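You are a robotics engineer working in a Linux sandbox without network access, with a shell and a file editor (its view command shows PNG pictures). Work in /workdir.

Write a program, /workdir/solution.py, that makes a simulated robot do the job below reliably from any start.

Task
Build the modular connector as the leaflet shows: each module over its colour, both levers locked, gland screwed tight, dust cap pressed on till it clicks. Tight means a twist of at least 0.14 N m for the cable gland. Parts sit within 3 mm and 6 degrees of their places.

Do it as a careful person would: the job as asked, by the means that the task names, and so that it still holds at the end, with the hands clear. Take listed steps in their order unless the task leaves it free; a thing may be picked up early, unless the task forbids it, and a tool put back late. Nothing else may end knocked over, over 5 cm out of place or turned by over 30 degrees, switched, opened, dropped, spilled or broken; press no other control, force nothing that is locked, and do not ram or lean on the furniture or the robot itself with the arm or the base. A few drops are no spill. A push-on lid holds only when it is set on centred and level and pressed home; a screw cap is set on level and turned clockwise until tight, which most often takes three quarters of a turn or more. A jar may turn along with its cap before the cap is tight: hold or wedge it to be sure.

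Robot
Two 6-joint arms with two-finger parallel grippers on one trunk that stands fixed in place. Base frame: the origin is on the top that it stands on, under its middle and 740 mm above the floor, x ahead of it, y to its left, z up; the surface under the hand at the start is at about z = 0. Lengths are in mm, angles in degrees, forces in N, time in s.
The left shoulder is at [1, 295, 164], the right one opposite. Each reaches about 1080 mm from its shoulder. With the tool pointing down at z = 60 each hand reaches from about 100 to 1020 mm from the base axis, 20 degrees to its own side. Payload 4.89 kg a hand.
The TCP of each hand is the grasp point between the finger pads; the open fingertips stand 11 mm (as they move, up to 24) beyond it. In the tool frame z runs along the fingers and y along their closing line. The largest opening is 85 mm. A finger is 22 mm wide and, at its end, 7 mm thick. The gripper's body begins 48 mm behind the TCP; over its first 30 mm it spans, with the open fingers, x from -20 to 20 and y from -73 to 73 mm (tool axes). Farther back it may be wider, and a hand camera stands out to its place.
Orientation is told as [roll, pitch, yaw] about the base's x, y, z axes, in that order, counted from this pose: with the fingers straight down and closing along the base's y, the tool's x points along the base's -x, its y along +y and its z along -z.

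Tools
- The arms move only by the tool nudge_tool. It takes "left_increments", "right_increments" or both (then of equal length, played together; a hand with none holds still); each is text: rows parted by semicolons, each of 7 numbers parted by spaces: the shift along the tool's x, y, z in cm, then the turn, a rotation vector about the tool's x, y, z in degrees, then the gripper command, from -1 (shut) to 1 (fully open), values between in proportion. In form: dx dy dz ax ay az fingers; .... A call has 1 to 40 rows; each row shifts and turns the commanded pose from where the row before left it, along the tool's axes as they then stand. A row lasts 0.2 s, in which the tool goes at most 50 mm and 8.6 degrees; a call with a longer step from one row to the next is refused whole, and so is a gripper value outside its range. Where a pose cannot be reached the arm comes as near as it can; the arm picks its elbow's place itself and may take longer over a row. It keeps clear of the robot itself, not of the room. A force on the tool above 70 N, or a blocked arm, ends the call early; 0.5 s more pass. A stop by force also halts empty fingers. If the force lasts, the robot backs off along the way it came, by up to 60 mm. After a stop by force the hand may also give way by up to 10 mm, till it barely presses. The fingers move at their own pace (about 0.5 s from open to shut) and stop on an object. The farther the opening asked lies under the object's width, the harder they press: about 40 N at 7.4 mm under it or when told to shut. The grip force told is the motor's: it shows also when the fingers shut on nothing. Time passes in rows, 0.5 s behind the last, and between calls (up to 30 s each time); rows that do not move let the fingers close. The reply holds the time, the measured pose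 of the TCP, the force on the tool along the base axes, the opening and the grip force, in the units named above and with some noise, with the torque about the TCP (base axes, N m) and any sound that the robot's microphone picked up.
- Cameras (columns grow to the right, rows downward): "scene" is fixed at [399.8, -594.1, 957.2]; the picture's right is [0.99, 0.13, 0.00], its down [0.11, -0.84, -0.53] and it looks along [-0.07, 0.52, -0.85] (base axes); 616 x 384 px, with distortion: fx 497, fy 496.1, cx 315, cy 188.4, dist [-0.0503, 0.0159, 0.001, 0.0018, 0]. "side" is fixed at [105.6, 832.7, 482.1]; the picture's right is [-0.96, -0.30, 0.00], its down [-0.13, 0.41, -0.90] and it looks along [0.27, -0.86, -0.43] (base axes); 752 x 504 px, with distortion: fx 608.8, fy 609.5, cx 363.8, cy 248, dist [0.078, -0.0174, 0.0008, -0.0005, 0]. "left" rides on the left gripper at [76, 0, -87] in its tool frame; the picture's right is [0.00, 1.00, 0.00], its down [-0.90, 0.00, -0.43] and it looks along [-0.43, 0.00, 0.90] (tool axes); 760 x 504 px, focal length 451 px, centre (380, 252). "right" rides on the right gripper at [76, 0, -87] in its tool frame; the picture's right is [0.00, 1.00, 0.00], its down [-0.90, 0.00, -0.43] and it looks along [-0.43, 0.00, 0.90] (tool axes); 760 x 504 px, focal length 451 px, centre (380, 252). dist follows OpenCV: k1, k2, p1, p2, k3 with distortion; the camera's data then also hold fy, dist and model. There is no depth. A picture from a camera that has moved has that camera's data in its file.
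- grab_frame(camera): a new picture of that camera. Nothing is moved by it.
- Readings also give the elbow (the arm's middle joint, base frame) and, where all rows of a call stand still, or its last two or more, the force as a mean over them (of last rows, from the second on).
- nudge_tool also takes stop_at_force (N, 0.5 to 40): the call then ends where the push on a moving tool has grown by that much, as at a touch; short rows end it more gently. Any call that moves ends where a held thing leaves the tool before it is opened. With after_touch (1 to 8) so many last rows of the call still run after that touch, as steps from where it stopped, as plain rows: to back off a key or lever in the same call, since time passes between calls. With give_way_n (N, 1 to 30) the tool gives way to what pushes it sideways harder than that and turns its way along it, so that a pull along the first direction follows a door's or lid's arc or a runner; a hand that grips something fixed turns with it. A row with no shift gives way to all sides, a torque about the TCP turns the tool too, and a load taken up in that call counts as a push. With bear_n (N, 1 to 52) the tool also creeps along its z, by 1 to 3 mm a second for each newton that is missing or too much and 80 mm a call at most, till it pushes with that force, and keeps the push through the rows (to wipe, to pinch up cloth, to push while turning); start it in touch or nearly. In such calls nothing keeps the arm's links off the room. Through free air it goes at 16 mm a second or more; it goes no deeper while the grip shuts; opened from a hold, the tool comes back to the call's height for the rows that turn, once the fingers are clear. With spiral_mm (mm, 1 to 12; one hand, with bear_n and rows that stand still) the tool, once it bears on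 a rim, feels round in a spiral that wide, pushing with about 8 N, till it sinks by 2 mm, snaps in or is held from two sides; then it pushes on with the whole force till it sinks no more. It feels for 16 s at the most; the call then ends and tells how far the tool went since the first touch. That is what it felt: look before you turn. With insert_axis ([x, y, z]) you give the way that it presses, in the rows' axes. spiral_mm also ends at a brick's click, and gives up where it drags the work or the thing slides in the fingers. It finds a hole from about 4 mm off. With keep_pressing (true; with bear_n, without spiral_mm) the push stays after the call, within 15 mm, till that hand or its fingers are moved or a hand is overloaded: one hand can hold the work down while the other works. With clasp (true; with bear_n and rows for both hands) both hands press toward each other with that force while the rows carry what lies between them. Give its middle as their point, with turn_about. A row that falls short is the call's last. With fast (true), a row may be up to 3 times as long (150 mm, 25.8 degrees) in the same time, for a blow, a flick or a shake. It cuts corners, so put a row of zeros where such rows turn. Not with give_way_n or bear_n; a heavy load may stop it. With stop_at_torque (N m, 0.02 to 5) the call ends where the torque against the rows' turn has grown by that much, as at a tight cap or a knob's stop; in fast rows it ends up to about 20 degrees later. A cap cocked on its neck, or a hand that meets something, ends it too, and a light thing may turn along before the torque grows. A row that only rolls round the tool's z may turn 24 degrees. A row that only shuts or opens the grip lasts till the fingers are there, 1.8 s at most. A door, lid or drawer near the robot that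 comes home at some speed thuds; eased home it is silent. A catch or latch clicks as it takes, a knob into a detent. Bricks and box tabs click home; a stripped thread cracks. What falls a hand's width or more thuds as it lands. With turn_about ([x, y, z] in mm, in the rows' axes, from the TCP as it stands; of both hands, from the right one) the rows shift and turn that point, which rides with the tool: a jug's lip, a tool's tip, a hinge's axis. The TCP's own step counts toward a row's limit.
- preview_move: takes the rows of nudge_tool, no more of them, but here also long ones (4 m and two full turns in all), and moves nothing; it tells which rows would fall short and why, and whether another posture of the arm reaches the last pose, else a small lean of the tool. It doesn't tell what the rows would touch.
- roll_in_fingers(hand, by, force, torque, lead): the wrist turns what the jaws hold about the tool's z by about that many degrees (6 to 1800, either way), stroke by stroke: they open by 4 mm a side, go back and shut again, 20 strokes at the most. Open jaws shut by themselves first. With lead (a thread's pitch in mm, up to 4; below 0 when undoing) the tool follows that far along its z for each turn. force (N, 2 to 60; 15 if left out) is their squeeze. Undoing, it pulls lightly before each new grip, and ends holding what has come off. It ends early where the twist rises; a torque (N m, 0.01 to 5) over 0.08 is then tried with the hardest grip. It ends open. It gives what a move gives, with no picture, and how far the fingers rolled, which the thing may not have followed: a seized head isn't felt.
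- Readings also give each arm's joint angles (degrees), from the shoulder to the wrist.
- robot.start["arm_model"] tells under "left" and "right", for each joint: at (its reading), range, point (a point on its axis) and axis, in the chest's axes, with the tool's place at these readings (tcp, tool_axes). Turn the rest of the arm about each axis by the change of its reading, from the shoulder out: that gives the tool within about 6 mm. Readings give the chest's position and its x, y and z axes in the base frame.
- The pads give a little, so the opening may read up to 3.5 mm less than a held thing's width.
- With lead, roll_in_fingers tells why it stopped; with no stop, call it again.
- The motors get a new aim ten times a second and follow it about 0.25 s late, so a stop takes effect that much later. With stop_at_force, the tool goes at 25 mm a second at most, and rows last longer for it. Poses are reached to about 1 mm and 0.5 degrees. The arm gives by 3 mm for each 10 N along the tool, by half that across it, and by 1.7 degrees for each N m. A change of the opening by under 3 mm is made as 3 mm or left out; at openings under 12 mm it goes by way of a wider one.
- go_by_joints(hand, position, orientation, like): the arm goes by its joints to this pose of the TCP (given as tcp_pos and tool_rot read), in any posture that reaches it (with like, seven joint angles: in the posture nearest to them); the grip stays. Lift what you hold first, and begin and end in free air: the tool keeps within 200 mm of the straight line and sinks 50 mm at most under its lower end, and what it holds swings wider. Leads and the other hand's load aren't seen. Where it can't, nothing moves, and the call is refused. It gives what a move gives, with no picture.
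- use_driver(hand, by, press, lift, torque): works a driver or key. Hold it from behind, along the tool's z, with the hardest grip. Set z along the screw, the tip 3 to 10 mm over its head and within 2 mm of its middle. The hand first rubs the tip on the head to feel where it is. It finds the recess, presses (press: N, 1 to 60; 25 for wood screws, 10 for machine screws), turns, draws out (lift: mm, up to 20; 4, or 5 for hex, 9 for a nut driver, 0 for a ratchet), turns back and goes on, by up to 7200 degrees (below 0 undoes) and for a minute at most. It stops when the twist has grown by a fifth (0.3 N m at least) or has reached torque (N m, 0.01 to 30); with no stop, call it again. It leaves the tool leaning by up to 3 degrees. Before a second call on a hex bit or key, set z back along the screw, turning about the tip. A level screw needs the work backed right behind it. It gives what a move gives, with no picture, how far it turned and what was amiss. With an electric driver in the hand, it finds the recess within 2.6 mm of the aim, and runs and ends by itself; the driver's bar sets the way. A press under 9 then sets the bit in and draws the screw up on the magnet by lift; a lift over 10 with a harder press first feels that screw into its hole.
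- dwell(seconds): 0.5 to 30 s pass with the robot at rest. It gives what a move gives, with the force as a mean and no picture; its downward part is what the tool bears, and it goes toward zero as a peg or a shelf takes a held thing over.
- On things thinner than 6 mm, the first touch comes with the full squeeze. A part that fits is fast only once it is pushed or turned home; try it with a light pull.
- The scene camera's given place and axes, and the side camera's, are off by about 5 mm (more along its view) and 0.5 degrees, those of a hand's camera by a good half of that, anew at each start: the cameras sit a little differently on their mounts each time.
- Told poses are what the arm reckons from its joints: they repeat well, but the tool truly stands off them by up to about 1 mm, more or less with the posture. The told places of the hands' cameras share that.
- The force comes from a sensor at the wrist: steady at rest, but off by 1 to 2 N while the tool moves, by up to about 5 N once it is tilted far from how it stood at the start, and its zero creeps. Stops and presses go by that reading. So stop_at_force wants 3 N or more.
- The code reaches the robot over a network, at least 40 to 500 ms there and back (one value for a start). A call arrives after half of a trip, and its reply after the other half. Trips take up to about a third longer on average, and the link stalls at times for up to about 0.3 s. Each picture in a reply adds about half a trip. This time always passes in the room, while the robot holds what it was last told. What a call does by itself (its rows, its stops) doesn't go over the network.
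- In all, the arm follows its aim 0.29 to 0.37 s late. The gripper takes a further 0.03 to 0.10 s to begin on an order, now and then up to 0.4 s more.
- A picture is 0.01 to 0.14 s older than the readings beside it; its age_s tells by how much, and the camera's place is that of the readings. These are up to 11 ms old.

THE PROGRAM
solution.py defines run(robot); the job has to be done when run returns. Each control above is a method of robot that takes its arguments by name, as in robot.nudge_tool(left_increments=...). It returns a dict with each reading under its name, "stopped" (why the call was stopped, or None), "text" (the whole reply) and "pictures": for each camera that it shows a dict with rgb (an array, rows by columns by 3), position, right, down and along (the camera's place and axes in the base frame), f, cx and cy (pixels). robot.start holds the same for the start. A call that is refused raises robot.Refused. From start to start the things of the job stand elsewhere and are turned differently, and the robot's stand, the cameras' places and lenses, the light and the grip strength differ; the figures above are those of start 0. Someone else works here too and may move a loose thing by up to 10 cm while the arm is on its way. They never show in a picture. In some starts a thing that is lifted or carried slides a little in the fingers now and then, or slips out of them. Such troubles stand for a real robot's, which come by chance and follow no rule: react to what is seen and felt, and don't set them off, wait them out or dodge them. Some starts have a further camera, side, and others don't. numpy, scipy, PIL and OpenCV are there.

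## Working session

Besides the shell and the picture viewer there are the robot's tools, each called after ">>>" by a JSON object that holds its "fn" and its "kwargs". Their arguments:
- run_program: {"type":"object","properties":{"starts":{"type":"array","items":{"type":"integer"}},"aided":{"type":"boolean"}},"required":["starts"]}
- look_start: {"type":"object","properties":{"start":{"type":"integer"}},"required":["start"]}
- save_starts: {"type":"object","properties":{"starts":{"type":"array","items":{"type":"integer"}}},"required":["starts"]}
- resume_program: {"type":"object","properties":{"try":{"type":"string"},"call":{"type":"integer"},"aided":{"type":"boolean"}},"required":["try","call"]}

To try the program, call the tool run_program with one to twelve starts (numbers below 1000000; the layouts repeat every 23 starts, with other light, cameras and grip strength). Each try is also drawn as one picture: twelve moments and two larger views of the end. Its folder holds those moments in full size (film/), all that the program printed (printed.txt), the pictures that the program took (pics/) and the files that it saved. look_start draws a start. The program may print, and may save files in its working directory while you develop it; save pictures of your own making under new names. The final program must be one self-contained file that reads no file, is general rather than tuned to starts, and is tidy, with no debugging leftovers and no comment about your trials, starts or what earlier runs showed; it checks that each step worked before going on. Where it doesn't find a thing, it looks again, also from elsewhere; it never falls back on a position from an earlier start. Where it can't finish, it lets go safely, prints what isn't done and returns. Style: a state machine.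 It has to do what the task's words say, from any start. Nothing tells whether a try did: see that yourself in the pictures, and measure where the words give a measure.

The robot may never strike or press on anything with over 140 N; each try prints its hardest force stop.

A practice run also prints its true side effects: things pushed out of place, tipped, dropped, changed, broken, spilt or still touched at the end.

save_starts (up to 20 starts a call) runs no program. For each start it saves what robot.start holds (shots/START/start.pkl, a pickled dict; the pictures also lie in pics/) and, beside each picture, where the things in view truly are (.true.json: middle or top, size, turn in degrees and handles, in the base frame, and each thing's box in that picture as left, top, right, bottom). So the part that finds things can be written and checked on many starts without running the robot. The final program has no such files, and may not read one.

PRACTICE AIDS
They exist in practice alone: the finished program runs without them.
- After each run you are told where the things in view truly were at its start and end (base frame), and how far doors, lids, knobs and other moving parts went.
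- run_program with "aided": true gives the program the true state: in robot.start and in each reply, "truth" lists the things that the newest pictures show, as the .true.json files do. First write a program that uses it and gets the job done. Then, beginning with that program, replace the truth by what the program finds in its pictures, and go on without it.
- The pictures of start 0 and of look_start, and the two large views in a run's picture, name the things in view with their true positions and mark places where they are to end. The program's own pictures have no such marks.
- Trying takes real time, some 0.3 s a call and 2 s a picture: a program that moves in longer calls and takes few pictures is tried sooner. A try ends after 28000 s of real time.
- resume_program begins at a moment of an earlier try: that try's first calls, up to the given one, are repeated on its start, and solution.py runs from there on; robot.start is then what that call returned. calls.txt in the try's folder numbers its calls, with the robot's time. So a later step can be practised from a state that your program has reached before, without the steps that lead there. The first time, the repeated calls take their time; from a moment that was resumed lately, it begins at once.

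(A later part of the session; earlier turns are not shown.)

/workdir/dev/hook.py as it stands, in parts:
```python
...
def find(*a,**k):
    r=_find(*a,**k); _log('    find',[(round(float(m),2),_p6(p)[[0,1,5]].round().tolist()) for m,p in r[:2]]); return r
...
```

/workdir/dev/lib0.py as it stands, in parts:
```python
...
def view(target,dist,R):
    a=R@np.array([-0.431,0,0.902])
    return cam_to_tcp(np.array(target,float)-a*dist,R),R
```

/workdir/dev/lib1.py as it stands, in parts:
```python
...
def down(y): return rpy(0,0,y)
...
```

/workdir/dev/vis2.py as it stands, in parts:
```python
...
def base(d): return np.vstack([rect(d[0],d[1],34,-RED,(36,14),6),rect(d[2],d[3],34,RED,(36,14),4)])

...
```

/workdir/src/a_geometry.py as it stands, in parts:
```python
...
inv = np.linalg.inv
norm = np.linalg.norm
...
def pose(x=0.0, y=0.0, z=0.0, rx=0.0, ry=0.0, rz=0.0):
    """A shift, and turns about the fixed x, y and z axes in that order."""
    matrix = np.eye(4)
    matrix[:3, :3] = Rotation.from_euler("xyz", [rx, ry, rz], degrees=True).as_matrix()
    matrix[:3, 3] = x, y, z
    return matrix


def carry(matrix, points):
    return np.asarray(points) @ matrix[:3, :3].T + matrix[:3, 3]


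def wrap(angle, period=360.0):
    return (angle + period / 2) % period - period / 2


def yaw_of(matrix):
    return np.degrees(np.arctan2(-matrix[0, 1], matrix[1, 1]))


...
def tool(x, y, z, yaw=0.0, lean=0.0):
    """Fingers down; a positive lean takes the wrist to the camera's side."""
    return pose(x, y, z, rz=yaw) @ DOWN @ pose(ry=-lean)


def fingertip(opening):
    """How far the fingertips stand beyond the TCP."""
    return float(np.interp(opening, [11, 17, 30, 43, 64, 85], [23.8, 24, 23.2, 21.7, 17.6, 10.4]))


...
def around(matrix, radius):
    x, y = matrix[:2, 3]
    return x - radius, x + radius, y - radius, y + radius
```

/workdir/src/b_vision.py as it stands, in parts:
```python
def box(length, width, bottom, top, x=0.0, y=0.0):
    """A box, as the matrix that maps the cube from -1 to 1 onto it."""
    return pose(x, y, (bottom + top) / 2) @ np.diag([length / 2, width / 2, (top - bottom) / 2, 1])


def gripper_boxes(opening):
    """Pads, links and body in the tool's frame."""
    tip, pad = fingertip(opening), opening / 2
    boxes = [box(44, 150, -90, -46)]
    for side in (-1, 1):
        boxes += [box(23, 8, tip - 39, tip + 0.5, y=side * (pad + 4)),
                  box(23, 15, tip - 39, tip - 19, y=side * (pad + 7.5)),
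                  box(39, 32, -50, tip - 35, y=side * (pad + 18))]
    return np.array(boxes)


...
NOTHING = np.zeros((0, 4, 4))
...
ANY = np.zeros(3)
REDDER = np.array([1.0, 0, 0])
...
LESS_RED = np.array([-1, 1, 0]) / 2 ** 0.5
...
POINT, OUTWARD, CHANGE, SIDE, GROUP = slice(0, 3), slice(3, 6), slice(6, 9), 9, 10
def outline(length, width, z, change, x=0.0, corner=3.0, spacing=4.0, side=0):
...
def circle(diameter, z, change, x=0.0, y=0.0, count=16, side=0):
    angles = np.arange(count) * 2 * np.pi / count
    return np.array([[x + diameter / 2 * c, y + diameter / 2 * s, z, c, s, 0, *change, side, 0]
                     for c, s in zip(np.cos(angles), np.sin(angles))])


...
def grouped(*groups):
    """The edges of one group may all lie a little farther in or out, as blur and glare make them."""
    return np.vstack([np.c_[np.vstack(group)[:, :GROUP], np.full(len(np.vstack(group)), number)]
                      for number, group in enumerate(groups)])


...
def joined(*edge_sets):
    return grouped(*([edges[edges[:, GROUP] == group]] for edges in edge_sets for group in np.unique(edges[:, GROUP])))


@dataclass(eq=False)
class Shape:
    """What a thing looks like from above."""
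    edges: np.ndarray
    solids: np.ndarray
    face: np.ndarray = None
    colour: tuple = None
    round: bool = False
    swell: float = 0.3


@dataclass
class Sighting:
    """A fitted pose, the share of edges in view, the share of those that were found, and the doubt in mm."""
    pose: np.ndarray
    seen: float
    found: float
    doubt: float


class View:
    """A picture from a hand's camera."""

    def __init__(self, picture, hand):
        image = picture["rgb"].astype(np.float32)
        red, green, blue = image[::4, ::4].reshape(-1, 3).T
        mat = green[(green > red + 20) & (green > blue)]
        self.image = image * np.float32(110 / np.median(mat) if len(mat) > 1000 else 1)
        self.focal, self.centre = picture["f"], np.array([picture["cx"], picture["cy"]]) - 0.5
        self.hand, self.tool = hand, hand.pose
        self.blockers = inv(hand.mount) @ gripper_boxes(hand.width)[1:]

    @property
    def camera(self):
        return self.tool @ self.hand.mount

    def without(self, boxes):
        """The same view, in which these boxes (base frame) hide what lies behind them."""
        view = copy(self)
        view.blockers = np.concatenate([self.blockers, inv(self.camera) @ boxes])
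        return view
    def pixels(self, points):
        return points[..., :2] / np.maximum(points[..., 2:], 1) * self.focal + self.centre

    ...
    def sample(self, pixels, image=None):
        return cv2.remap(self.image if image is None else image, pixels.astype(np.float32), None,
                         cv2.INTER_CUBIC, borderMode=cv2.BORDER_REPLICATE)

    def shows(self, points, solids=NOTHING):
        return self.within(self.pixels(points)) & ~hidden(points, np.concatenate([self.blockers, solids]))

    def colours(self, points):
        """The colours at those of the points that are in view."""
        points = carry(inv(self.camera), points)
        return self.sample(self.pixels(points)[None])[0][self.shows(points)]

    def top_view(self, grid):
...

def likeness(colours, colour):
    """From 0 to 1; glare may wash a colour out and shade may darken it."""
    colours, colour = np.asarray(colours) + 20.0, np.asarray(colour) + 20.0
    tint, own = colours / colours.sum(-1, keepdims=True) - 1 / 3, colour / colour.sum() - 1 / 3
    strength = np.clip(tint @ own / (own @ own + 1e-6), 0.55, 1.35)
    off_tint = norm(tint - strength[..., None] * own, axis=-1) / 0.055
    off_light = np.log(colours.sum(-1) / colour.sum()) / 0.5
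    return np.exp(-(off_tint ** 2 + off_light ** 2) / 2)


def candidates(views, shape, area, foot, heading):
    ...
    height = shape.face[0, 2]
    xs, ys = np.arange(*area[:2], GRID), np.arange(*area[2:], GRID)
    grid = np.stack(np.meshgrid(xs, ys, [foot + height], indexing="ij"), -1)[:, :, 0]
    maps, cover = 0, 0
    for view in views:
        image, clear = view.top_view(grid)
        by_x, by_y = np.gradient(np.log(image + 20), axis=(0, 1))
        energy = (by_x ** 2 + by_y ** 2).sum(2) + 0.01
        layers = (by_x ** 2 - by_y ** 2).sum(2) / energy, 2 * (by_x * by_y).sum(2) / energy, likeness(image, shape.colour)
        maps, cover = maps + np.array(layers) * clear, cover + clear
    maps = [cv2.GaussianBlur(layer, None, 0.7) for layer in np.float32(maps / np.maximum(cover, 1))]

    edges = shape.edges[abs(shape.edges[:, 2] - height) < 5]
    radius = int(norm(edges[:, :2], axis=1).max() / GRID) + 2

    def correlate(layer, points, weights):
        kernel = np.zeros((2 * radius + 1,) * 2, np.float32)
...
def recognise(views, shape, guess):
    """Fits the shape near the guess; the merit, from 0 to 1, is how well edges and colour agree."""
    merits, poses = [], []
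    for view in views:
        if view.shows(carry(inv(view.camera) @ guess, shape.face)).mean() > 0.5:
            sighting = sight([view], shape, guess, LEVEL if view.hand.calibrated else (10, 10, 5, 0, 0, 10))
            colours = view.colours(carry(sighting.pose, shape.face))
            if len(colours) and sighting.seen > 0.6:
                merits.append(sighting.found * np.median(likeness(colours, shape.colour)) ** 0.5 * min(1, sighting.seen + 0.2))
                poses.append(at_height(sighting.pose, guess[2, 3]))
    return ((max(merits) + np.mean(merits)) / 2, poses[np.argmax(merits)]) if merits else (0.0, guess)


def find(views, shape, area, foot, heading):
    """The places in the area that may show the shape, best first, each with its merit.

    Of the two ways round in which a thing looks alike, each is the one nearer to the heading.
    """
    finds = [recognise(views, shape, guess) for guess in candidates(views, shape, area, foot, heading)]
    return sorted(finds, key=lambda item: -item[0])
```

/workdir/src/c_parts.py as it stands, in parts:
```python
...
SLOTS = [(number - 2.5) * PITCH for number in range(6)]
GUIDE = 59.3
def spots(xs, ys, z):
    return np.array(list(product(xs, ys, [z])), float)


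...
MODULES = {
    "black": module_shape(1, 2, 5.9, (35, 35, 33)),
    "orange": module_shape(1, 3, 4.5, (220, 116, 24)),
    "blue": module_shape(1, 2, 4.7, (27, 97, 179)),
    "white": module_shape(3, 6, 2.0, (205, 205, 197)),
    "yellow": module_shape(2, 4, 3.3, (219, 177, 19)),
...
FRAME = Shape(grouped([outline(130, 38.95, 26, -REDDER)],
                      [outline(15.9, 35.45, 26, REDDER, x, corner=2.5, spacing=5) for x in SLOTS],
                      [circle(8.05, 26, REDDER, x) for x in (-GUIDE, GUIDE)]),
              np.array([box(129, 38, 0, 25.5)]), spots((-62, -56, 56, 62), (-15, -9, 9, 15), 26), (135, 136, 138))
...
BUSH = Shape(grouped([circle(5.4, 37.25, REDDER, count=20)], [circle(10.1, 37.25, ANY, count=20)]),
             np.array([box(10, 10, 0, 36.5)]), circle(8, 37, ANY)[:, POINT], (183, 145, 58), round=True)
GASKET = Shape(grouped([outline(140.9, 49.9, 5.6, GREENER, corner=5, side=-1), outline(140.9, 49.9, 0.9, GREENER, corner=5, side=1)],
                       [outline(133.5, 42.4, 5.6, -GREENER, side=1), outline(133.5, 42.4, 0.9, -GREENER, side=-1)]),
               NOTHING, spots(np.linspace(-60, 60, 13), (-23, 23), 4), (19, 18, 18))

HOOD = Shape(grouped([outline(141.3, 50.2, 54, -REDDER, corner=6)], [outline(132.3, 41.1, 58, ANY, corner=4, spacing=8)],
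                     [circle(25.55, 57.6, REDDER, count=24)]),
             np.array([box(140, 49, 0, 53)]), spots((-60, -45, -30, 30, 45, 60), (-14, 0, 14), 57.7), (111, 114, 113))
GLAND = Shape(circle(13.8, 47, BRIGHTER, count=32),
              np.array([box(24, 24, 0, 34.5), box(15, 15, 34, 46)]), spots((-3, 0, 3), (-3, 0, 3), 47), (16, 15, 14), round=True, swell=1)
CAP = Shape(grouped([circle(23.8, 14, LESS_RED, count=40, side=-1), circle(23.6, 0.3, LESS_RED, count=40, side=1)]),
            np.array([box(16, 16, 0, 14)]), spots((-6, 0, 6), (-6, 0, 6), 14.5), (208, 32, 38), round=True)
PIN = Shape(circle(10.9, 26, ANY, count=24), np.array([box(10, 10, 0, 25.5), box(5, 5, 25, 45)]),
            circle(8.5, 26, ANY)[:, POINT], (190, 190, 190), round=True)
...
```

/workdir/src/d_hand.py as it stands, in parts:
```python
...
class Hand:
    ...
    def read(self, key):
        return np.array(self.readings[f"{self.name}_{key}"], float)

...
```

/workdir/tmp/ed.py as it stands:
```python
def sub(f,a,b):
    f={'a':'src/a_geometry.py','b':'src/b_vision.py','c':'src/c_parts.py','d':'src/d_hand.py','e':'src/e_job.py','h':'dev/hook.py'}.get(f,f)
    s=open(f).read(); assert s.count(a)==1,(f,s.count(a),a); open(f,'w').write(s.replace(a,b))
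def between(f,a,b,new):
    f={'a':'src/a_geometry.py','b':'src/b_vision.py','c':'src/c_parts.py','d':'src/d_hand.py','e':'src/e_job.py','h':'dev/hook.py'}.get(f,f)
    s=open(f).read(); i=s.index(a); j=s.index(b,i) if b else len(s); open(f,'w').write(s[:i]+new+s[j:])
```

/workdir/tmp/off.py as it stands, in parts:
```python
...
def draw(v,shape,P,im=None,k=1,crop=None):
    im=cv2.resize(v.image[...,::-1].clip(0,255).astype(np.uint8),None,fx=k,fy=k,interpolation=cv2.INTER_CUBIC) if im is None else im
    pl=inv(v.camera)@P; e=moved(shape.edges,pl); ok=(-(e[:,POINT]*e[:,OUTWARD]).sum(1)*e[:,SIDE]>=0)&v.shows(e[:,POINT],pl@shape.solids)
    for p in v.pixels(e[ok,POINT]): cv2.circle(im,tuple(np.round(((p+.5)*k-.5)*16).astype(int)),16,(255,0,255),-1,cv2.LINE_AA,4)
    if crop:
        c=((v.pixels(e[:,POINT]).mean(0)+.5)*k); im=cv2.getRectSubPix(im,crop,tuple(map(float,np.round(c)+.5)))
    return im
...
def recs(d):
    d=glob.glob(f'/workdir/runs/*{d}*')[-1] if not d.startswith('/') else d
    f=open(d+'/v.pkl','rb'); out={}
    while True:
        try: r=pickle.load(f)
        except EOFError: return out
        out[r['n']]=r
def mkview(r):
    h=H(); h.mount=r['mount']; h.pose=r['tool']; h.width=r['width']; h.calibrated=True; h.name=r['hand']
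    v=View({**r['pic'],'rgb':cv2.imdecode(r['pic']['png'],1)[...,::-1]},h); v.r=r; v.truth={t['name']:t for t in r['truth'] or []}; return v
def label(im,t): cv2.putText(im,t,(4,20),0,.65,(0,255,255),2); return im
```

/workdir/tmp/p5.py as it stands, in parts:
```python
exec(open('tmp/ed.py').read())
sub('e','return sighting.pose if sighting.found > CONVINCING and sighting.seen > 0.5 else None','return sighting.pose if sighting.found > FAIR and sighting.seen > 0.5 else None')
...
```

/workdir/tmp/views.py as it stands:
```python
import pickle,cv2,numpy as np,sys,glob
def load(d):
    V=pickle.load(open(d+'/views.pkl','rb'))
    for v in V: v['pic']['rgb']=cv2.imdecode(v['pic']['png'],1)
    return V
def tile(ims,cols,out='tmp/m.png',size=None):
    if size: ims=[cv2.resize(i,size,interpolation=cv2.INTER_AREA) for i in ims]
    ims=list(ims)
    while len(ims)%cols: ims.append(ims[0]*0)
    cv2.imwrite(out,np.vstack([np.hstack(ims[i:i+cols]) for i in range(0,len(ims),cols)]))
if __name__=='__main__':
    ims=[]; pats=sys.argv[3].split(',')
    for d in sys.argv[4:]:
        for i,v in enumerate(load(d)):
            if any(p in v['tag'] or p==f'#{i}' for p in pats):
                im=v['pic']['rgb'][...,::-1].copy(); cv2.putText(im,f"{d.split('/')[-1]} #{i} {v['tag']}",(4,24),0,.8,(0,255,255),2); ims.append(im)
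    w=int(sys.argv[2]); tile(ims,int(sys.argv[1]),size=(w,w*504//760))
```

View /workdir/tmp/m.png

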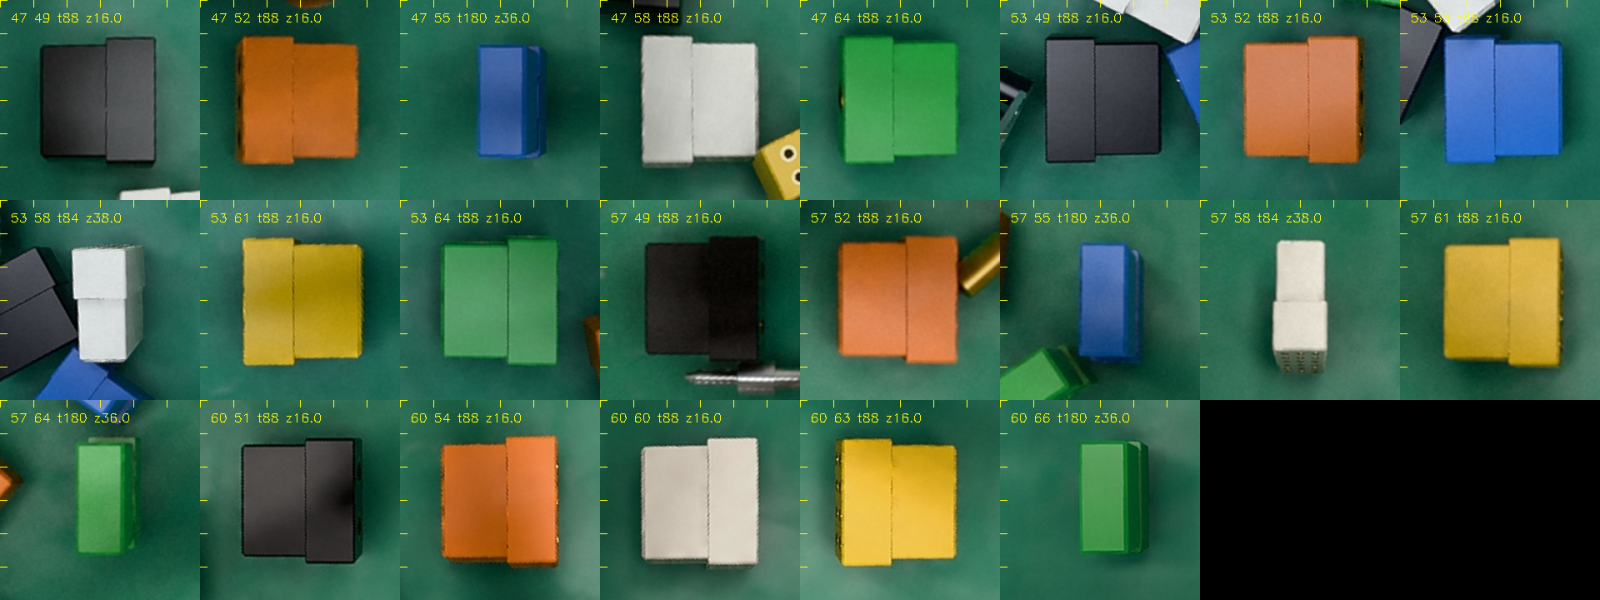

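```bash
cd /workdir && mkdir -p bak && cp -r src bak/src_039 && cat > tmp/e.py <<'EOF'
exec(open('tmp/ed.py').read())
sub('b',"""    round: bool = False
    swell: float = 0.3
""","""    round: bool = False
    swell: float = 0.3
    ways: tuple = (0,)  # the turns at which it looks much alike and has to be told apart
""")
sub('b',"""    finds = [recognise(views, shape, guess) for guess in candidates(views, shape, area, foot, heading)]
""","""    finds = [recognise(views, shape, guess @ pose(rz=way))
             for guess in candidates(views, shape, area, foot, heading) for way in shape.ways]
""")
sub('c',"""               NOTHING, spots(np.linspace(-60, 60, 13), (-23, 23), 4), (19, 18, 18))""",
"""               np.array([box(139, 2, 1.5, 5, y=y) for y in (-23, 23)] + [box(2, 48, 1.5, 5, x) for x in (-68.5, 68.5)]),
               spots(np.linspace(-60, 60, 13), (-23, 23), 4), (19, 18, 18))""")
between('c','@dataclass(eq=False)\nclass Part:',None,'''@dataclass
class Grip:
    """Where the tool takes hold, the width between the jaws there, and their opening as they come down."""
    tool: np.ndarray
    width: float
    opening: float


def grips(width, opening, tips, turns, leans=(0,), x=0.0, y=0.0):
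    """Tips is the height of the fingers' lowest point."""
    return [Grip(tool(x, y, tips + 11 * abs(np.sin(np.radians(lean))), turn, lean) @ pose(z=-fingertip(width)), width, opening)
            for lean, turn in product(leans, turns)]


@dataclass(eq=False)
class Posture:
    """A way in which a part may rest, told in a level frame under its middle."""
    shape: Shape
    grips: list
    own: np.ndarray          # the part's own frame
    foot: float = 0.0        # height of what it rests on
    then: "Posture" = None   # what it is set down as next, if not upright


def fallen(steps, z, colour, own, width, tips, x, leans=(30, 22, 38), then=None, **looks):
    """A part that lies along x, with its outline at height z in steps of (from, to, width).

    A hand that leans toward +x can take it and set it down a quarter turn farther, with that end up.
    """
    shape = Shape(grouped([outline(end - start, across, z, ANY, (start + end) / 2, corner=1.5, spacing=2.5) for start, end, across in steps]),
                  np.array([box(end - start - 1, across - 1, 0, z - 0.5, (start + end) / 2) for start, end, across in steps]),
                  np.vstack([spots(np.linspace(start + 2, end - 2, 4), (-across / 6, 0, across / 6), z) for start, end, across in steps]),
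                  colour, **looks)
    return Posture(shape, grips(width, width + 13, tips, [180], leans, x) + grips(width, width + 13, tips, (180, 0), (0, -20), x), own, then=then)


def tipped(length, middle, tilt=90, turn=0):
    """The own frame of a part whose top points toward +x."""
    return pose(z=middle, ry=tilt) @ pose(z=-length / 2, rz=turn)


def fallen_module(colour):
    broad = fallen([(-17.5, 2.8, 34.6), (2.8, 17.5, 38.1)], 15.5, colour, tipped(35, 8, 88), 38.1, 1, 5, ways=(0, 90, 180, 270))
    narrow = fallen([(-19.4, 0.8, 14.5), (0.8, 15.5, 16.3)], 37, colour, tipped(35, 19, 84, 90), 16.3, 16, 5, ways=(0, 180))
    upside_down = fallen([(-7.25, 7.25, 34.6)], 35, colour, tipped(35, 17.7, 180), 34.6, 16, 4.5, then=broad)
    return [broad, narrow, upside_down]


def fallen_cap():
    on_rim = fallen([(-7, 7, 24)], 14, CAP.colour, tipped(14, 12), 24, 2.5, 4)
    hollow = Shape(joined(CAP.edges, circle(18.5, 14, REDDER, count=40)), CAP.solids, circle(21, 14, ANY)[:, POINT], CAP.colour, round=True)
    return [on_rim, Posture(hollow, grips(24, 37, 1, [180], (30, 22, 38, 0)), tipped(14, 7, 180), then=on_rim)]


STEEL = (130, 133, 130)
FALLEN_PIN = fallen([(-22.5, -5.5, 7), (-5.5, 5.3, 10.5), (5.3, 22.5, 4.6)], 6, STEEL, tipped(45, 5.5), 10.9, 0, -3, (20, 15, 25), ways=(0, 180))
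FALLEN_BUSH = fallen([(-18.5, -1.5, 7), (-1.5, 18.5, 10.7)], 6, BUSH.colour, tipped(37, 5.5), 10.9, 0, 4, (20, 15, 25), ways=(0, 180))
FALLEN_GLAND = fallen([(-23, -15, 24.5), (-15, -9, 32), (-4, 15, 31), (15, 23, 17)], 18, STEEL, tipped(46, 15, 93), 30, 2, 1, swell=1, ways=(0, 180))
FALLEN_GASKET = Posture(GASKET, [grip for y in (-23.1, 23.1) for grip in grips(3.7, 18, 0.5, (180, 0), (0, -20, 20), y=y)], pose())


class Part:
    """A thing to be fitted: where it goes on the base, how it is gripped for that, and how else it may rest."""

    def __init__(self, name, shape, seat, hover, entry, fitting, spare=(), falls=(), arms=("right",), foot=0.0, squeeze=0.0):
        self.name, self.shape, self.seat, self.fitting, self.arms = name, shape, seat, fitting, arms
        self.hover = hover      # height over its seat from which it goes straight down
        self.entry = entry      # height over its seat at which it would stick if it were off
        self.squeeze = squeeze  # the opening asked to hold it
        self.upright = Posture(shape, [*fitting, *spare], pose(), foot)
        self.postures = [self.upright, *falls]
        self.posture, self.pose = self.upright, None  # as it was last seen
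        self.rest = None                              # where it waits, if it cannot wait on the bare bench
        self.long = shape in (FRAME, GASKET, HOOD)


def parts_in_order(colours):
    """The leaflet's parts, with the modules in the order of the colours on the base."""
    two_ways, any_way, leans = (180, 0), (-90, -45, 0, -135, 45, 180, 90, 135), (-20, 20, 35)

    def plain(name, shape, seat, hover, entry, *grip, **more):
        return Part(name, shape, seat, hover, entry, grips(*grip), grips(*grip, leans), **more)

    def module(colour, x):
        spare = grips(16.3, 30, 21.5, (90, -90), (0, *leans)) + grips(38.1, 52, 21.5, two_ways, leans, x=4)
        return Part(f"{colour} module", MODULES[colour], pose(x, 0, 30), 40, 19, grips(38.1, 52, 21.5, (0, 180), x=4),
                    spare, fallen_module(MODULES[colour].colour), ("left",))

    return [
        plain("module frame", FRAME, pose(z=24), 24, 10, 40.6, 56, 13, two_ways),
        Part("guide pin", PIN, pose(-GUIDE, 0, 33), 32, 17, grips(10.9, 28, 17.5, two_ways), falls=[FALLEN_PIN], foot=6),
        Part("guide bush", BUSH, pose(GUIDE, 0, 33), 32, 17, grips(10.9, 28, 17.5, two_ways), falls=[FALLEN_BUSH], foot=6),
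        *map(module, colours, SLOTS),
        Part("gasket", GASKET, pose(z=34), 54, 36, grips(50, 62, -5, two_ways), falls=[FALLEN_GASKET], foot=8, squeeze=37),
        plain("hood", HOOD, pose(z=40), 50, 10, 50, 68, 30, two_ways),
        plain("cable gland", GLAND, pose(z=94), 18, 4, 28.2, 50, 18, any_way, falls=[FALLEN_GLAND], arms=("right", "left")),
        plain("dust cap", CAP, pose(z=128), 20, 8, 24, 45, 2.5, any_way, falls=fallen_cap(), arms=("right", "left")),
    ]
''')
EOF
python3 tmp/e.py; cat > tmp/t4.py <<'EOF'
exec(open('/workdir/tmp/off.py').read())
from multiprocessing import Pool
cv2.setNumThreads(1)
NM={'gasket':'profile gasket','hood':'connector hood',**{c+' module':n+' module' for n,c in zip('power pin air signal control earth'.split(),MODULES)}}
parts={p.name:p for p in parts_in_order(list(MODULES))}
def job(a):
    d,nm=a; R=recs(d); P=parts[nm]
    V=[mkview(r) for r in R.values() if r['tag']=='close:'+nm][:3]
    if not V: return
    t=V[0].truth.get(NM.get(nm,nm))
    if not t: return
    g=pose(*t['centre'][:2]); out=[]
    for po in P.postures:
        f=find(V,po.shape,around(g,110 if P.long else 45),po.foot,0); m,pl=f[0]
        alt=[x for x,q in f if abs(wrap(yaw_of(q)-yaw_of(pl)))>45 and norm(q[:2,3]-pl[:2,3])<8]
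        out.append((m,pl,alt[0] if alt else 0))
    b=int(np.argmax([o[0] for o in out])); pl=out[b][1]
    im=draw(V[0],P.postures[b].shape,pl,k=2,crop=(240,240)) if not P.long else None
    s=f"{d[-2:]} {nm[:10]:10} t{t['tilt']:3} z{t['centre'][2]:2.0f} best{b} "+' '.join(f'{m:.2f}'+(f'/{a:.2f}' if a else '') for m,_,a in out)+f" d{(pl[:2,3]-g[:2,3]).round(1)}"
    return s,(label(im,d[-2:]+f' {b}') if im is not None and t['tilt']>5 else None)
jobs=[(d,nm) for nm in parts if any(k in nm for k in sys.argv[1].split(',')) and nm not in('hood','module frame') for d in sorted(glob.glob('/workdir/runs/036*'))+sorted(glob.glob('/workdir/runs/04[0-9]*')) if 'close:' in open(d+'/log.txt').read() or 'LIES' in open(d+'/log.txt').read()]
with Pool(8) as p: res=[r for r in p.map(job,jobs) if r]
print('\n'.join(r[0] for r in res)); tile([r[1] for r in res if r[1] is not None][:40],8,size=(200,200))
EOF
nproc; time python3 tmp/t4.py module,guide,gland,cap,gasket
```

```text
2
47 guide pin  t 90 z 5 best1 0.30 0.55/0.41 d[0.5 0. ]
57 guide pin  t 90 z 6 best1 0.18 0.49/0.45 d[ 0.2 -5. ]
60 guide pin  t 90 z 6 best1 0.25 0.65/0.62 d[ 1.3 -0.9]
47 guide bush t 90 z 6 best1 0.20 0.55/0.42 d[-0.2 -0.1]
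57 guide bush t 90 z 6 best1 0.24 0.61/0.40 d[ 0.9 -0.6]
60 guide bush t 90 z 6 best1 0.12 0.51/0.34 d[0.9 1.2]
47 black modu t 88 z 8 best1 0.37 0.61/0.48 0.37/0.35 0.47 d[-1.3 -0.4]
53 black modu t 88 z 8 best1 0.39 0.64/0.39 0.26/0.25 0.39 d[-0.7 -0.4]
57 black modu t 88 z 8 best1 0.34 0.73/0.52 0.54/0.48 0.62 d[ 0.6 -0.8]
60 black modu t 88 z 8 best1 0.24 0.74/0.46 0.47/0.34 0.38 d[-0.   1.4]
47 orange mod t 88 z 8 best1 0.28 0.66/0.38 0.43/0.35 0.40 d[0.1 0.2]
53 orange mod t 88 z 8 best1 0.32/0.32 0.76/0.48 0.48/0.37 0.58/0.30 d[ 0.1 -0.1]
57 orange mod t 88 z 8 best1 0.43/0.30 0.75/0.52 0.52/0.39 0.61 d[ 0.4 -0.6]
60 orange mod t 88 z 8 best3 0.38 0.69/0.49 0.38/0.37 0.74 d[8.2 1.8]
47 blue modul t180 z18 best3 0.45 0.44/0.26 0.58/0.49 0.81 d[-0.6  0.7]
53 blue modul t 88 z 8 best1 0.29/0.26 0.76/0.45 0.53/0.42 0.71 d[-0.7 -0.2]
57 blue modul t180 z18 best3 0.43 0.43/0.36 0.57/0.44 0.80 d[0.5 0.4]
60 blue modul t  0 z18 best0 0.82 0.29/0.18 0.46/0.34 0.65 d[0.5 0.5]
47 white modu t 88 z 8 best1 0.31 0.79/0.57 0.46/0.36 0.76 d[ 0.5 -0.1]
53 white modu t 84 z19 best3 0.30/0.28 0.40/0.38 0.78/0.56 0.78 d[-1.5 -0. ]
57 white modu t 84 z19 best3 0.35 0.49/0.38 0.61/0.54 0.63 d[0.8 2. ]
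60 white modu t 88 z 8 best3 0.29 0.75/0.48 0.47/0.47 0.76 d[8.  6.7]
47 yellow mod t  0 z18 best0 0.88 0.35/0.35 0.59/0.50 0.72 d[-0.1 -0.5]
53 yellow mod t 88 z 8 best1 0.41 0.84/0.54 0.55/0.52 0.52 d[-0.4 -0.3]
57 yellow mod t 88 z 8 best1 0.36/0.31 0.89/0.55 0.58/0.49 0.75 d[ 0.5 -0.4]
60 yellow mod t 88 z 8 best1 0.40/0.26 0.81/0.51 0.52/0.44 0.77 d[ 0.4 -0.2]
47 green modu t 88 z 8 best1 0.34 0.80/0.48 0.48/0.43 0.70 d[-0.9 -0.1]
53 green modu t 88 z 8 best1 0.29 0.74/0.45 0.50/0.35 0.74 d[0.5 0.3]
57 green modu t180 z18 best3 0.41 0.43/0.40 0.53/0.52 0.78 d[0.5 0.3]
60 green modu t180 z18 best3 0.42 0.35/0.23 0.49/0.47 0.90 d[ 0.9 -0.3]
47 gasket     t180 z 3 best1 0.43 0.89 d[ 0.5 -0.5]
57 gasket     t  0 z11 best0 0.90 0.72 d[ 1.1 -0.2]
60 gasket     t  0 z11 best0 0.93 0.67 d[-0.1 -0.3]
47 cable glan t  0 z23 best0 0.86 0.05/0.04 d[-0.1 -0.5]
53 cable glan t  0 z23 best0 0.81 0.03/0.02 d[0.6 0. ]
57 cable glan t  0 z23 best0 0.85 0.04/0.03 d[1.6 0.5]
60 cable glan t 93 z15 best1 0.23 0.27/0.23 d[22.2  2. ]
47 dust cap   t180 z 7 best2 0.62 0.41/0.36 0.83 d[0.3 0.6]
53 dust cap   t 90 z12 best1 0.12 0.63/0.31 0.11 d[-8.7  0.9]
57 dust cap   t  0 z 7 best0 0.63 0.55/0.53 0.45 d[1.8 0.1]
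60 dust cap   t180 z 7 best2 0.62 0.32/0.32 0.81 d[0.  0.5]
real	0m17.947s
user	0m33.756s
sys	0m0.481s
```

```bash
cd /workdir && cat > tmp/t5.py <<'EOF'
exec(open('/workdir/tmp/off.py').read())
ims=[]; K=4.0; S=30
def crop(v,t,z):
    g=np.arange(-S,S,1/K); G=np.stack(np.meshgrid(g,-g,[0]),-1)[:,:,0]
    im=v.sample(v.pixels(carry(inv(v.camera),carry(pose(*t['centre'][:2],z,rz=t['yaw']),G))))
    d=(im[...,0]+10)/(im[...,1]+10)
    return im[...,::-1].clip(0,255).astype(np.uint8).copy(), cv2.cvtColor((d*200).clip(0,255).astype(np.uint8),8)
A=[];B=[]
for d,nm,tag,z in (('036_start60','cable gland','close:cable',20),('037_start69','cable gland','',20),('036_start47','guide pin','close:guide pin',7),('036_start60','guide pin','close:guide pin',7)):
    k=0
    for n,r in recs(d).items():
        if r['tag'].startswith(tag) and k<(3 if tag else 2):
            t=[t for t in r['truth'] or [] if t['name']==nm and t['tilt']>50]
            if t:
                v=mkview(r)
                if not v.shows(carry(inv(v.camera),[t[0]['centre']]))[0]: continue
                a,b=crop(v,t[0],z); A.append(a); B.append(b); k+=1
A=A[:9];B=B[:9]
tile(A+B,len(A),size=(190,190))
EOF
python3 tmp/t5.py
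```

```text
(no output)
```

View /workdir/tmp/m.png

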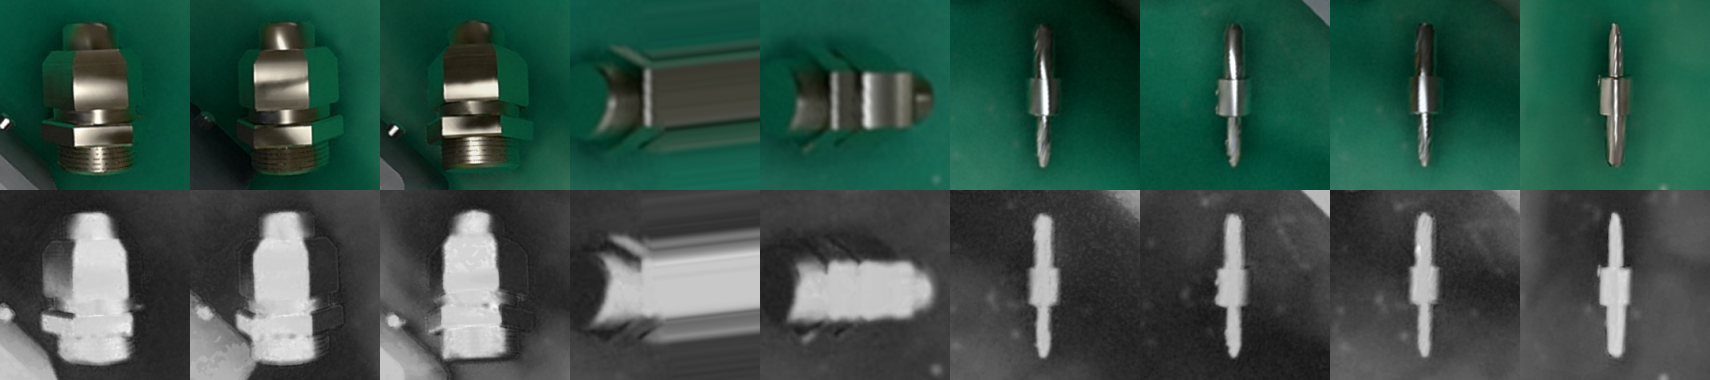

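```bash
cd /workdir && cat > tmp/e.py <<'EOF'
exec(open('tmp/ed.py').read())
sub('b',"""    ways: tuple = (0,)  # the turns at which it looks much alike and has to be told apart
""","""    gloss: float = 0.5         # how much its brightness varies
    ways: tuple = (0,)         # the turns at which it looks much alike and has to be told apart
    beside: np.ndarray = None  # points on the bench that must not look like it
""")
sub('b',"def likeness(colours, colour):","def likeness(colours, colour, gloss=0.5):")
sub('b',"colour.sum()) / 0.5","colour.sum()) / gloss")
sub('b',"likeness(image, shape.colour)","likeness(image, shape.colour, shape.gloss)")
sub('b',"""    def colours(self, points):
        \"\"\"The colours at those of the points that are in view.\"\"\"
        points = carry(inv(self.camera), points)
        return self.sample(self.pixels(points)[None])[0][self.shows(points)]
""","""    def colours(self, points, solids=NOTHING):
        \"\"\"The colours at those of the points that are in view.\"\"\"
        points = carry(inv(self.camera), points)
        return self.sample(self.pixels(points)[None])[0][self.shows(points, inv(self.camera) @ solids)]
""")
sub('b',"""                merits.append(sighting.found * np.median(likeness(colours, shape.colour)) ** 0.5 * min(1, sighting.seen + 0.2))
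""","""                merit = sighting.found * np.median(likeness(colours, shape.colour, shape.gloss)) ** 0.5 * min(1, sighting.seen + 0.2)
                if shape.beside is not None:
                    colours = view.colours(carry(sighting.pose, shape.beside), sighting.pose @ grown(shape.solids, 2))
                    merit *= 1 - (likeness(colours, shape.colour, shape.gloss) > 0.4).sum() / (len(colours) + 1)
                merits.append(merit)
""")
sub('a','''def gripper_boxes(''','''def grown(boxes, margin):
    boxes = boxes.copy()
    boxes[:, :3, :3] *= 1 + margin / norm(boxes[:, :3, :3], axis=1, keepdims=True)
    return boxes


def collide(these, those):
    """Whether one of these boxes cuts one of those: then no direction keeps the two apart."""
    one, other = np.broadcast_arrays(these[:, None, :3], those[None, :, :3])
    spans = np.concatenate([one[..., :3], other[..., :3]], -1)
    first, second = np.triu_indices(6, 1)
    directions = np.cross(spans[..., first], spans[..., second], axis=-2).swapaxes(-1, -2)
    apart = abs(directions @ (one - other)[..., 3:])[..., 0] > abs(directions @ spans).sum(-1) + 1e-6
    return not apart.any(-1).all()


def gripper_boxes(''')
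between('c','def fallen(steps','class Part:','''def lying_shape(steps, colour, change=ANY, **looks):
    """A thing that lies along x; its outline is made of steps of (from, to, width, height)."""
    edges = np.vstack([outline(end - start, width, z, change, (start + end) / 2, corner=1.2, spacing=2) for start, end, width, z in steps])
    for start, end, width, _ in steps:
        x, y, _ = (edges[:, POINT] + edges[:, OUTWARD]).T
        edges = edges[(x < start) | (x > end) | (abs(y) > width / 2)]
    solids = np.array([box(end - start - 1, width - 1, 0, z - 0.5, (start + end) / 2) for start, end, width, z in steps])
    face = np.vstack([spots(np.linspace(start + 2, end - 2, 4), (-width / 5, 0, width / 5), z) for start, end, width, z in steps])
    return Shape(edges, solids, face, colour, beside=(edges[:, POINT] + 5 * edges[:, OUTWARD]) * [1, 1, 0], **looks)


def fallen(shape, own, width, tips, x, leans=(30, 22, 38), then=None):
    """A hand that leans toward +x can take a fallen part and set it down a quarter turn farther, with that end up."""
    return Posture(shape, grips(width, width + 13, tips, [180], leans, x) + grips(width, width + 13, tips, (180, 0), (0, -20), x),
                   own, then=then)


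def tipped(length, middle, tilt=90):
    """The own frame of a part whose top is tilted toward +x."""
    return pose(z=middle, ry=tilt) @ pose(z=-length / 2)


def fallen_module(colour):
    """On its broad side; or upside down or on its narrow side, which look alike and take the same turn."""
    flat = fallen(lying_shape([(-17.5, 2.8, 34.6, 14.7), (2.8, 17.5, 38.1, 16.3)], colour, ways=(0, 90, 180, 270)), tipped(35, 8, 88), 38.1, 1, 5)
    return [flat, fallen(lying_shape([(-7.4, 7.4, 34.8, 35.5)], colour), tipped(35, 17.7, 180), 34.8, 16, 4.5, then=flat)]


def fallen_cap():
    on_rim = fallen(lying_shape([(-7, 7, 24, 14)], CAP.colour, LESS_RED, swell=1), tipped(14, 12), 24, 2.5, 4)
    hollow = Shape(joined(CAP.edges, circle(18.5, 14, REDDER, count=40)), CAP.solids, circle(21, 14, ANY)[:, POINT], CAP.colour, round=True)
    return [on_rim, fallen(hollow, tipped(14, 7, 180), 24, 1, 0, then=on_rim)]


def metal_shape(steps, colour=(130, 130, 125), swell=0.3):
    """Bright metal mirrors the bench with its flanks, so it looks slimmer than it is."""
    return lying_shape(steps, colour, LESS_RED, swell=swell, gloss=2, ways=(0, 180))


FALLEN_PIN = fallen(metal_shape([(-22.5, -5.5, 5.9, 7), (-5.5, 5.3, 8.5, 8), (5.3, 22.5, 4, 7)]),
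                    tipped(45, 5.5), 10.9, 0, -3, (20, 15, 25))
FALLEN_BUSH = fallen(metal_shape([(-18.5, -1.5, 6.8, 7), (-1.5, 18.5, 10.2, 7)], BUSH.colour),
                     tipped(37, 5.5), 10.9, 0, 4, (20, 15, 25))
FALLEN_GLAND = fallen(metal_shape([(-23, -15, 19.5, 24), (-15, 15, 16.5, 29), (15, 23, 12, 21)], swell=1),
                      tipped(46, 15, 93), 30, 2, 1)
FALLEN_GASKET = Posture(GASKET, [grip for y in (-23.1, 23.1) for grip in grips(3.7, 18, 0.5, (180, 0), (0, -20, 20), y=y)], pose())


''')
EOF
python3 tmp/e.py; sed -i 's/Pool(8)/Pool(2)/' tmp/t4.py; python3 tmp/t4.py module,guide,gland,cap | sed 's/ modu[le]*//' | paste - -
```

```text
47 guide pin  t 90 z 5 best1 0.30 0.55/0.41 d[0.5 0. ]	57 guide pin  t 90 z 6 best1 0.18 0.49/0.45 d[ 0.2 -5. ]
60 guide pin  t 90 z 6 best1 0.25 0.65/0.62 d[ 1.3 -0.9]	47 guide bush t 90 z 6 best1 0.20 0.55/0.42 d[-0.2 -0.1]
57 guide bush t 90 z 6 best1 0.24 0.61/0.40 d[ 0.9 -0.6]	60 guide bush t 90 z 6 best1 0.12 0.51/0.34 d[0.9 1.2]
47 black t 88 z 8 best1 0.37 0.61/0.48 0.37/0.35 0.47 d[-1.3 -0.4]	53 black t 88 z 8 best1 0.39 0.64/0.39 0.26/0.25 0.39 d[-0.7 -0.4]
57 black t 88 z 8 best1 0.34 0.73/0.52 0.54/0.48 0.62 d[ 0.6 -0.8]	60 black t 88 z 8 best1 0.24 0.74/0.46 0.47/0.34 0.38 d[-0.   1.4]
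47 orange mod t 88 z 8 best1 0.28 0.66/0.38 0.43/0.35 0.40 d[0.1 0.2]	53 orange mod t 88 z 8 best1 0.32/0.32 0.76/0.48 0.48/0.37 0.58/0.30 d[ 0.1 -0.1]
57 orange mod t 88 z 8 best1 0.43/0.30 0.75/0.52 0.52/0.39 0.61 d[ 0.4 -0.6]	60 orange mod t 88 z 8 best3 0.38 0.69/0.49 0.38/0.37 0.74 d[8.2 1.8]
47 blue t180 z18 best3 0.45 0.44/0.26 0.58/0.49 0.81 d[-0.6  0.7]	53 blue t 88 z 8 best1 0.29/0.26 0.76/0.45 0.53/0.42 0.71 d[-0.7 -0.2]
57 blue t180 z18 best3 0.43 0.43/0.36 0.57/0.44 0.80 d[0.5 0.4]	60 blue t  0 z18 best0 0.82 0.29/0.18 0.46/0.34 0.65 d[0.5 0.5]
47 white t 88 z 8 best1 0.31 0.79/0.57 0.46/0.36 0.76 d[ 0.5 -0.1]	53 white t 84 z19 best3 0.30/0.28 0.40/0.38 0.78/0.56 0.78 d[-1.5 -0. ]
57 white t 84 z19 best3 0.35 0.49/0.38 0.61/0.54 0.63 d[0.8 2. ]	60 white t 88 z 8 best3 0.29 0.75/0.48 0.47/0.47 0.76 d[8.  6.7]
47 yellow mod t  0 z18 best0 0.88 0.35/0.35 0.59/0.50 0.72 d[-0.1 -0.5]	53 yellow mod t 88 z 8 best1 0.41 0.84/0.54 0.55/0.52 0.52 d[-0.4 -0.3]
57 yellow mod t 88 z 8 best1 0.36/0.31 0.89/0.55 0.58/0.49 0.75 d[ 0.5 -0.4]	60 yellow mod t 88 z 8 best1 0.40/0.26 0.81/0.51 0.52/0.44 0.77 d[ 0.4 -0.2]
47 green t 88 z 8 best1 0.34 0.80/0.48 0.48/0.43 0.70 d[-0.9 -0.1]	53 green t 88 z 8 best1 0.29 0.74/0.45 0.50/0.35 0.74 d[0.5 0.3]
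57 green t180 z18 best3 0.41 0.43/0.40 0.53/0.52 0.78 d[0.5 0.3]	60 green t180 z18 best3 0.42 0.35/0.23 0.49/0.47 0.90 d[ 0.9 -0.3]
47 cable glan t  0 z23 best0 0.86 0.05/0.04 d[-0.1 -0.5]	53 cable glan t  0 z23 best0 0.81 0.03/0.02 d[0.6 0. ]
57 cable glan t  0 z23 best0 0.85 0.04/0.03 d[1.6 0.5]	60 cable glan t 93 z15 best1 0.23 0.27/0.23 d[22.2  2. ]
47 dust cap   t180 z 7 best2 0.62 0.41/0.36 0.83 d[0.3 0.6]	53 dust cap   t 90 z12 best1 0.12 0.63/0.31 0.11 d[-8.7  0.9]
57 dust cap   t  0 z 7 best0 0.63 0.55/0.53 0.45 d[1.8 0.1]	60 dust cap   t180 z 7 best2 0.62 0.32/0.32 0.81 d[0.  0.5]Traceback (most recent call last):
  File "/workdir/tmp/e.py", line 26, in <module>
    sub('a','''def gripper_boxes(''','''def grown(boxes, margin):
    ~~~^^^^^^^^^^^^^^^^^^^^^^^^^^^^^^^^^^^^^^^^^^^^^^^^^^^^^^^^^^
        boxes = boxes.copy()
        ^^^^^^^^^^^^^^^^^^^^
    ...<13 lines>...
    
    
    def gripper_boxes(''')
    ^^^^^^^^^^^^^^^^^^^^^^
  File "<string>", line 3, in sub
AssertionError: ('src/a_geometry.py', 0, 'def gripper_boxes(')
```

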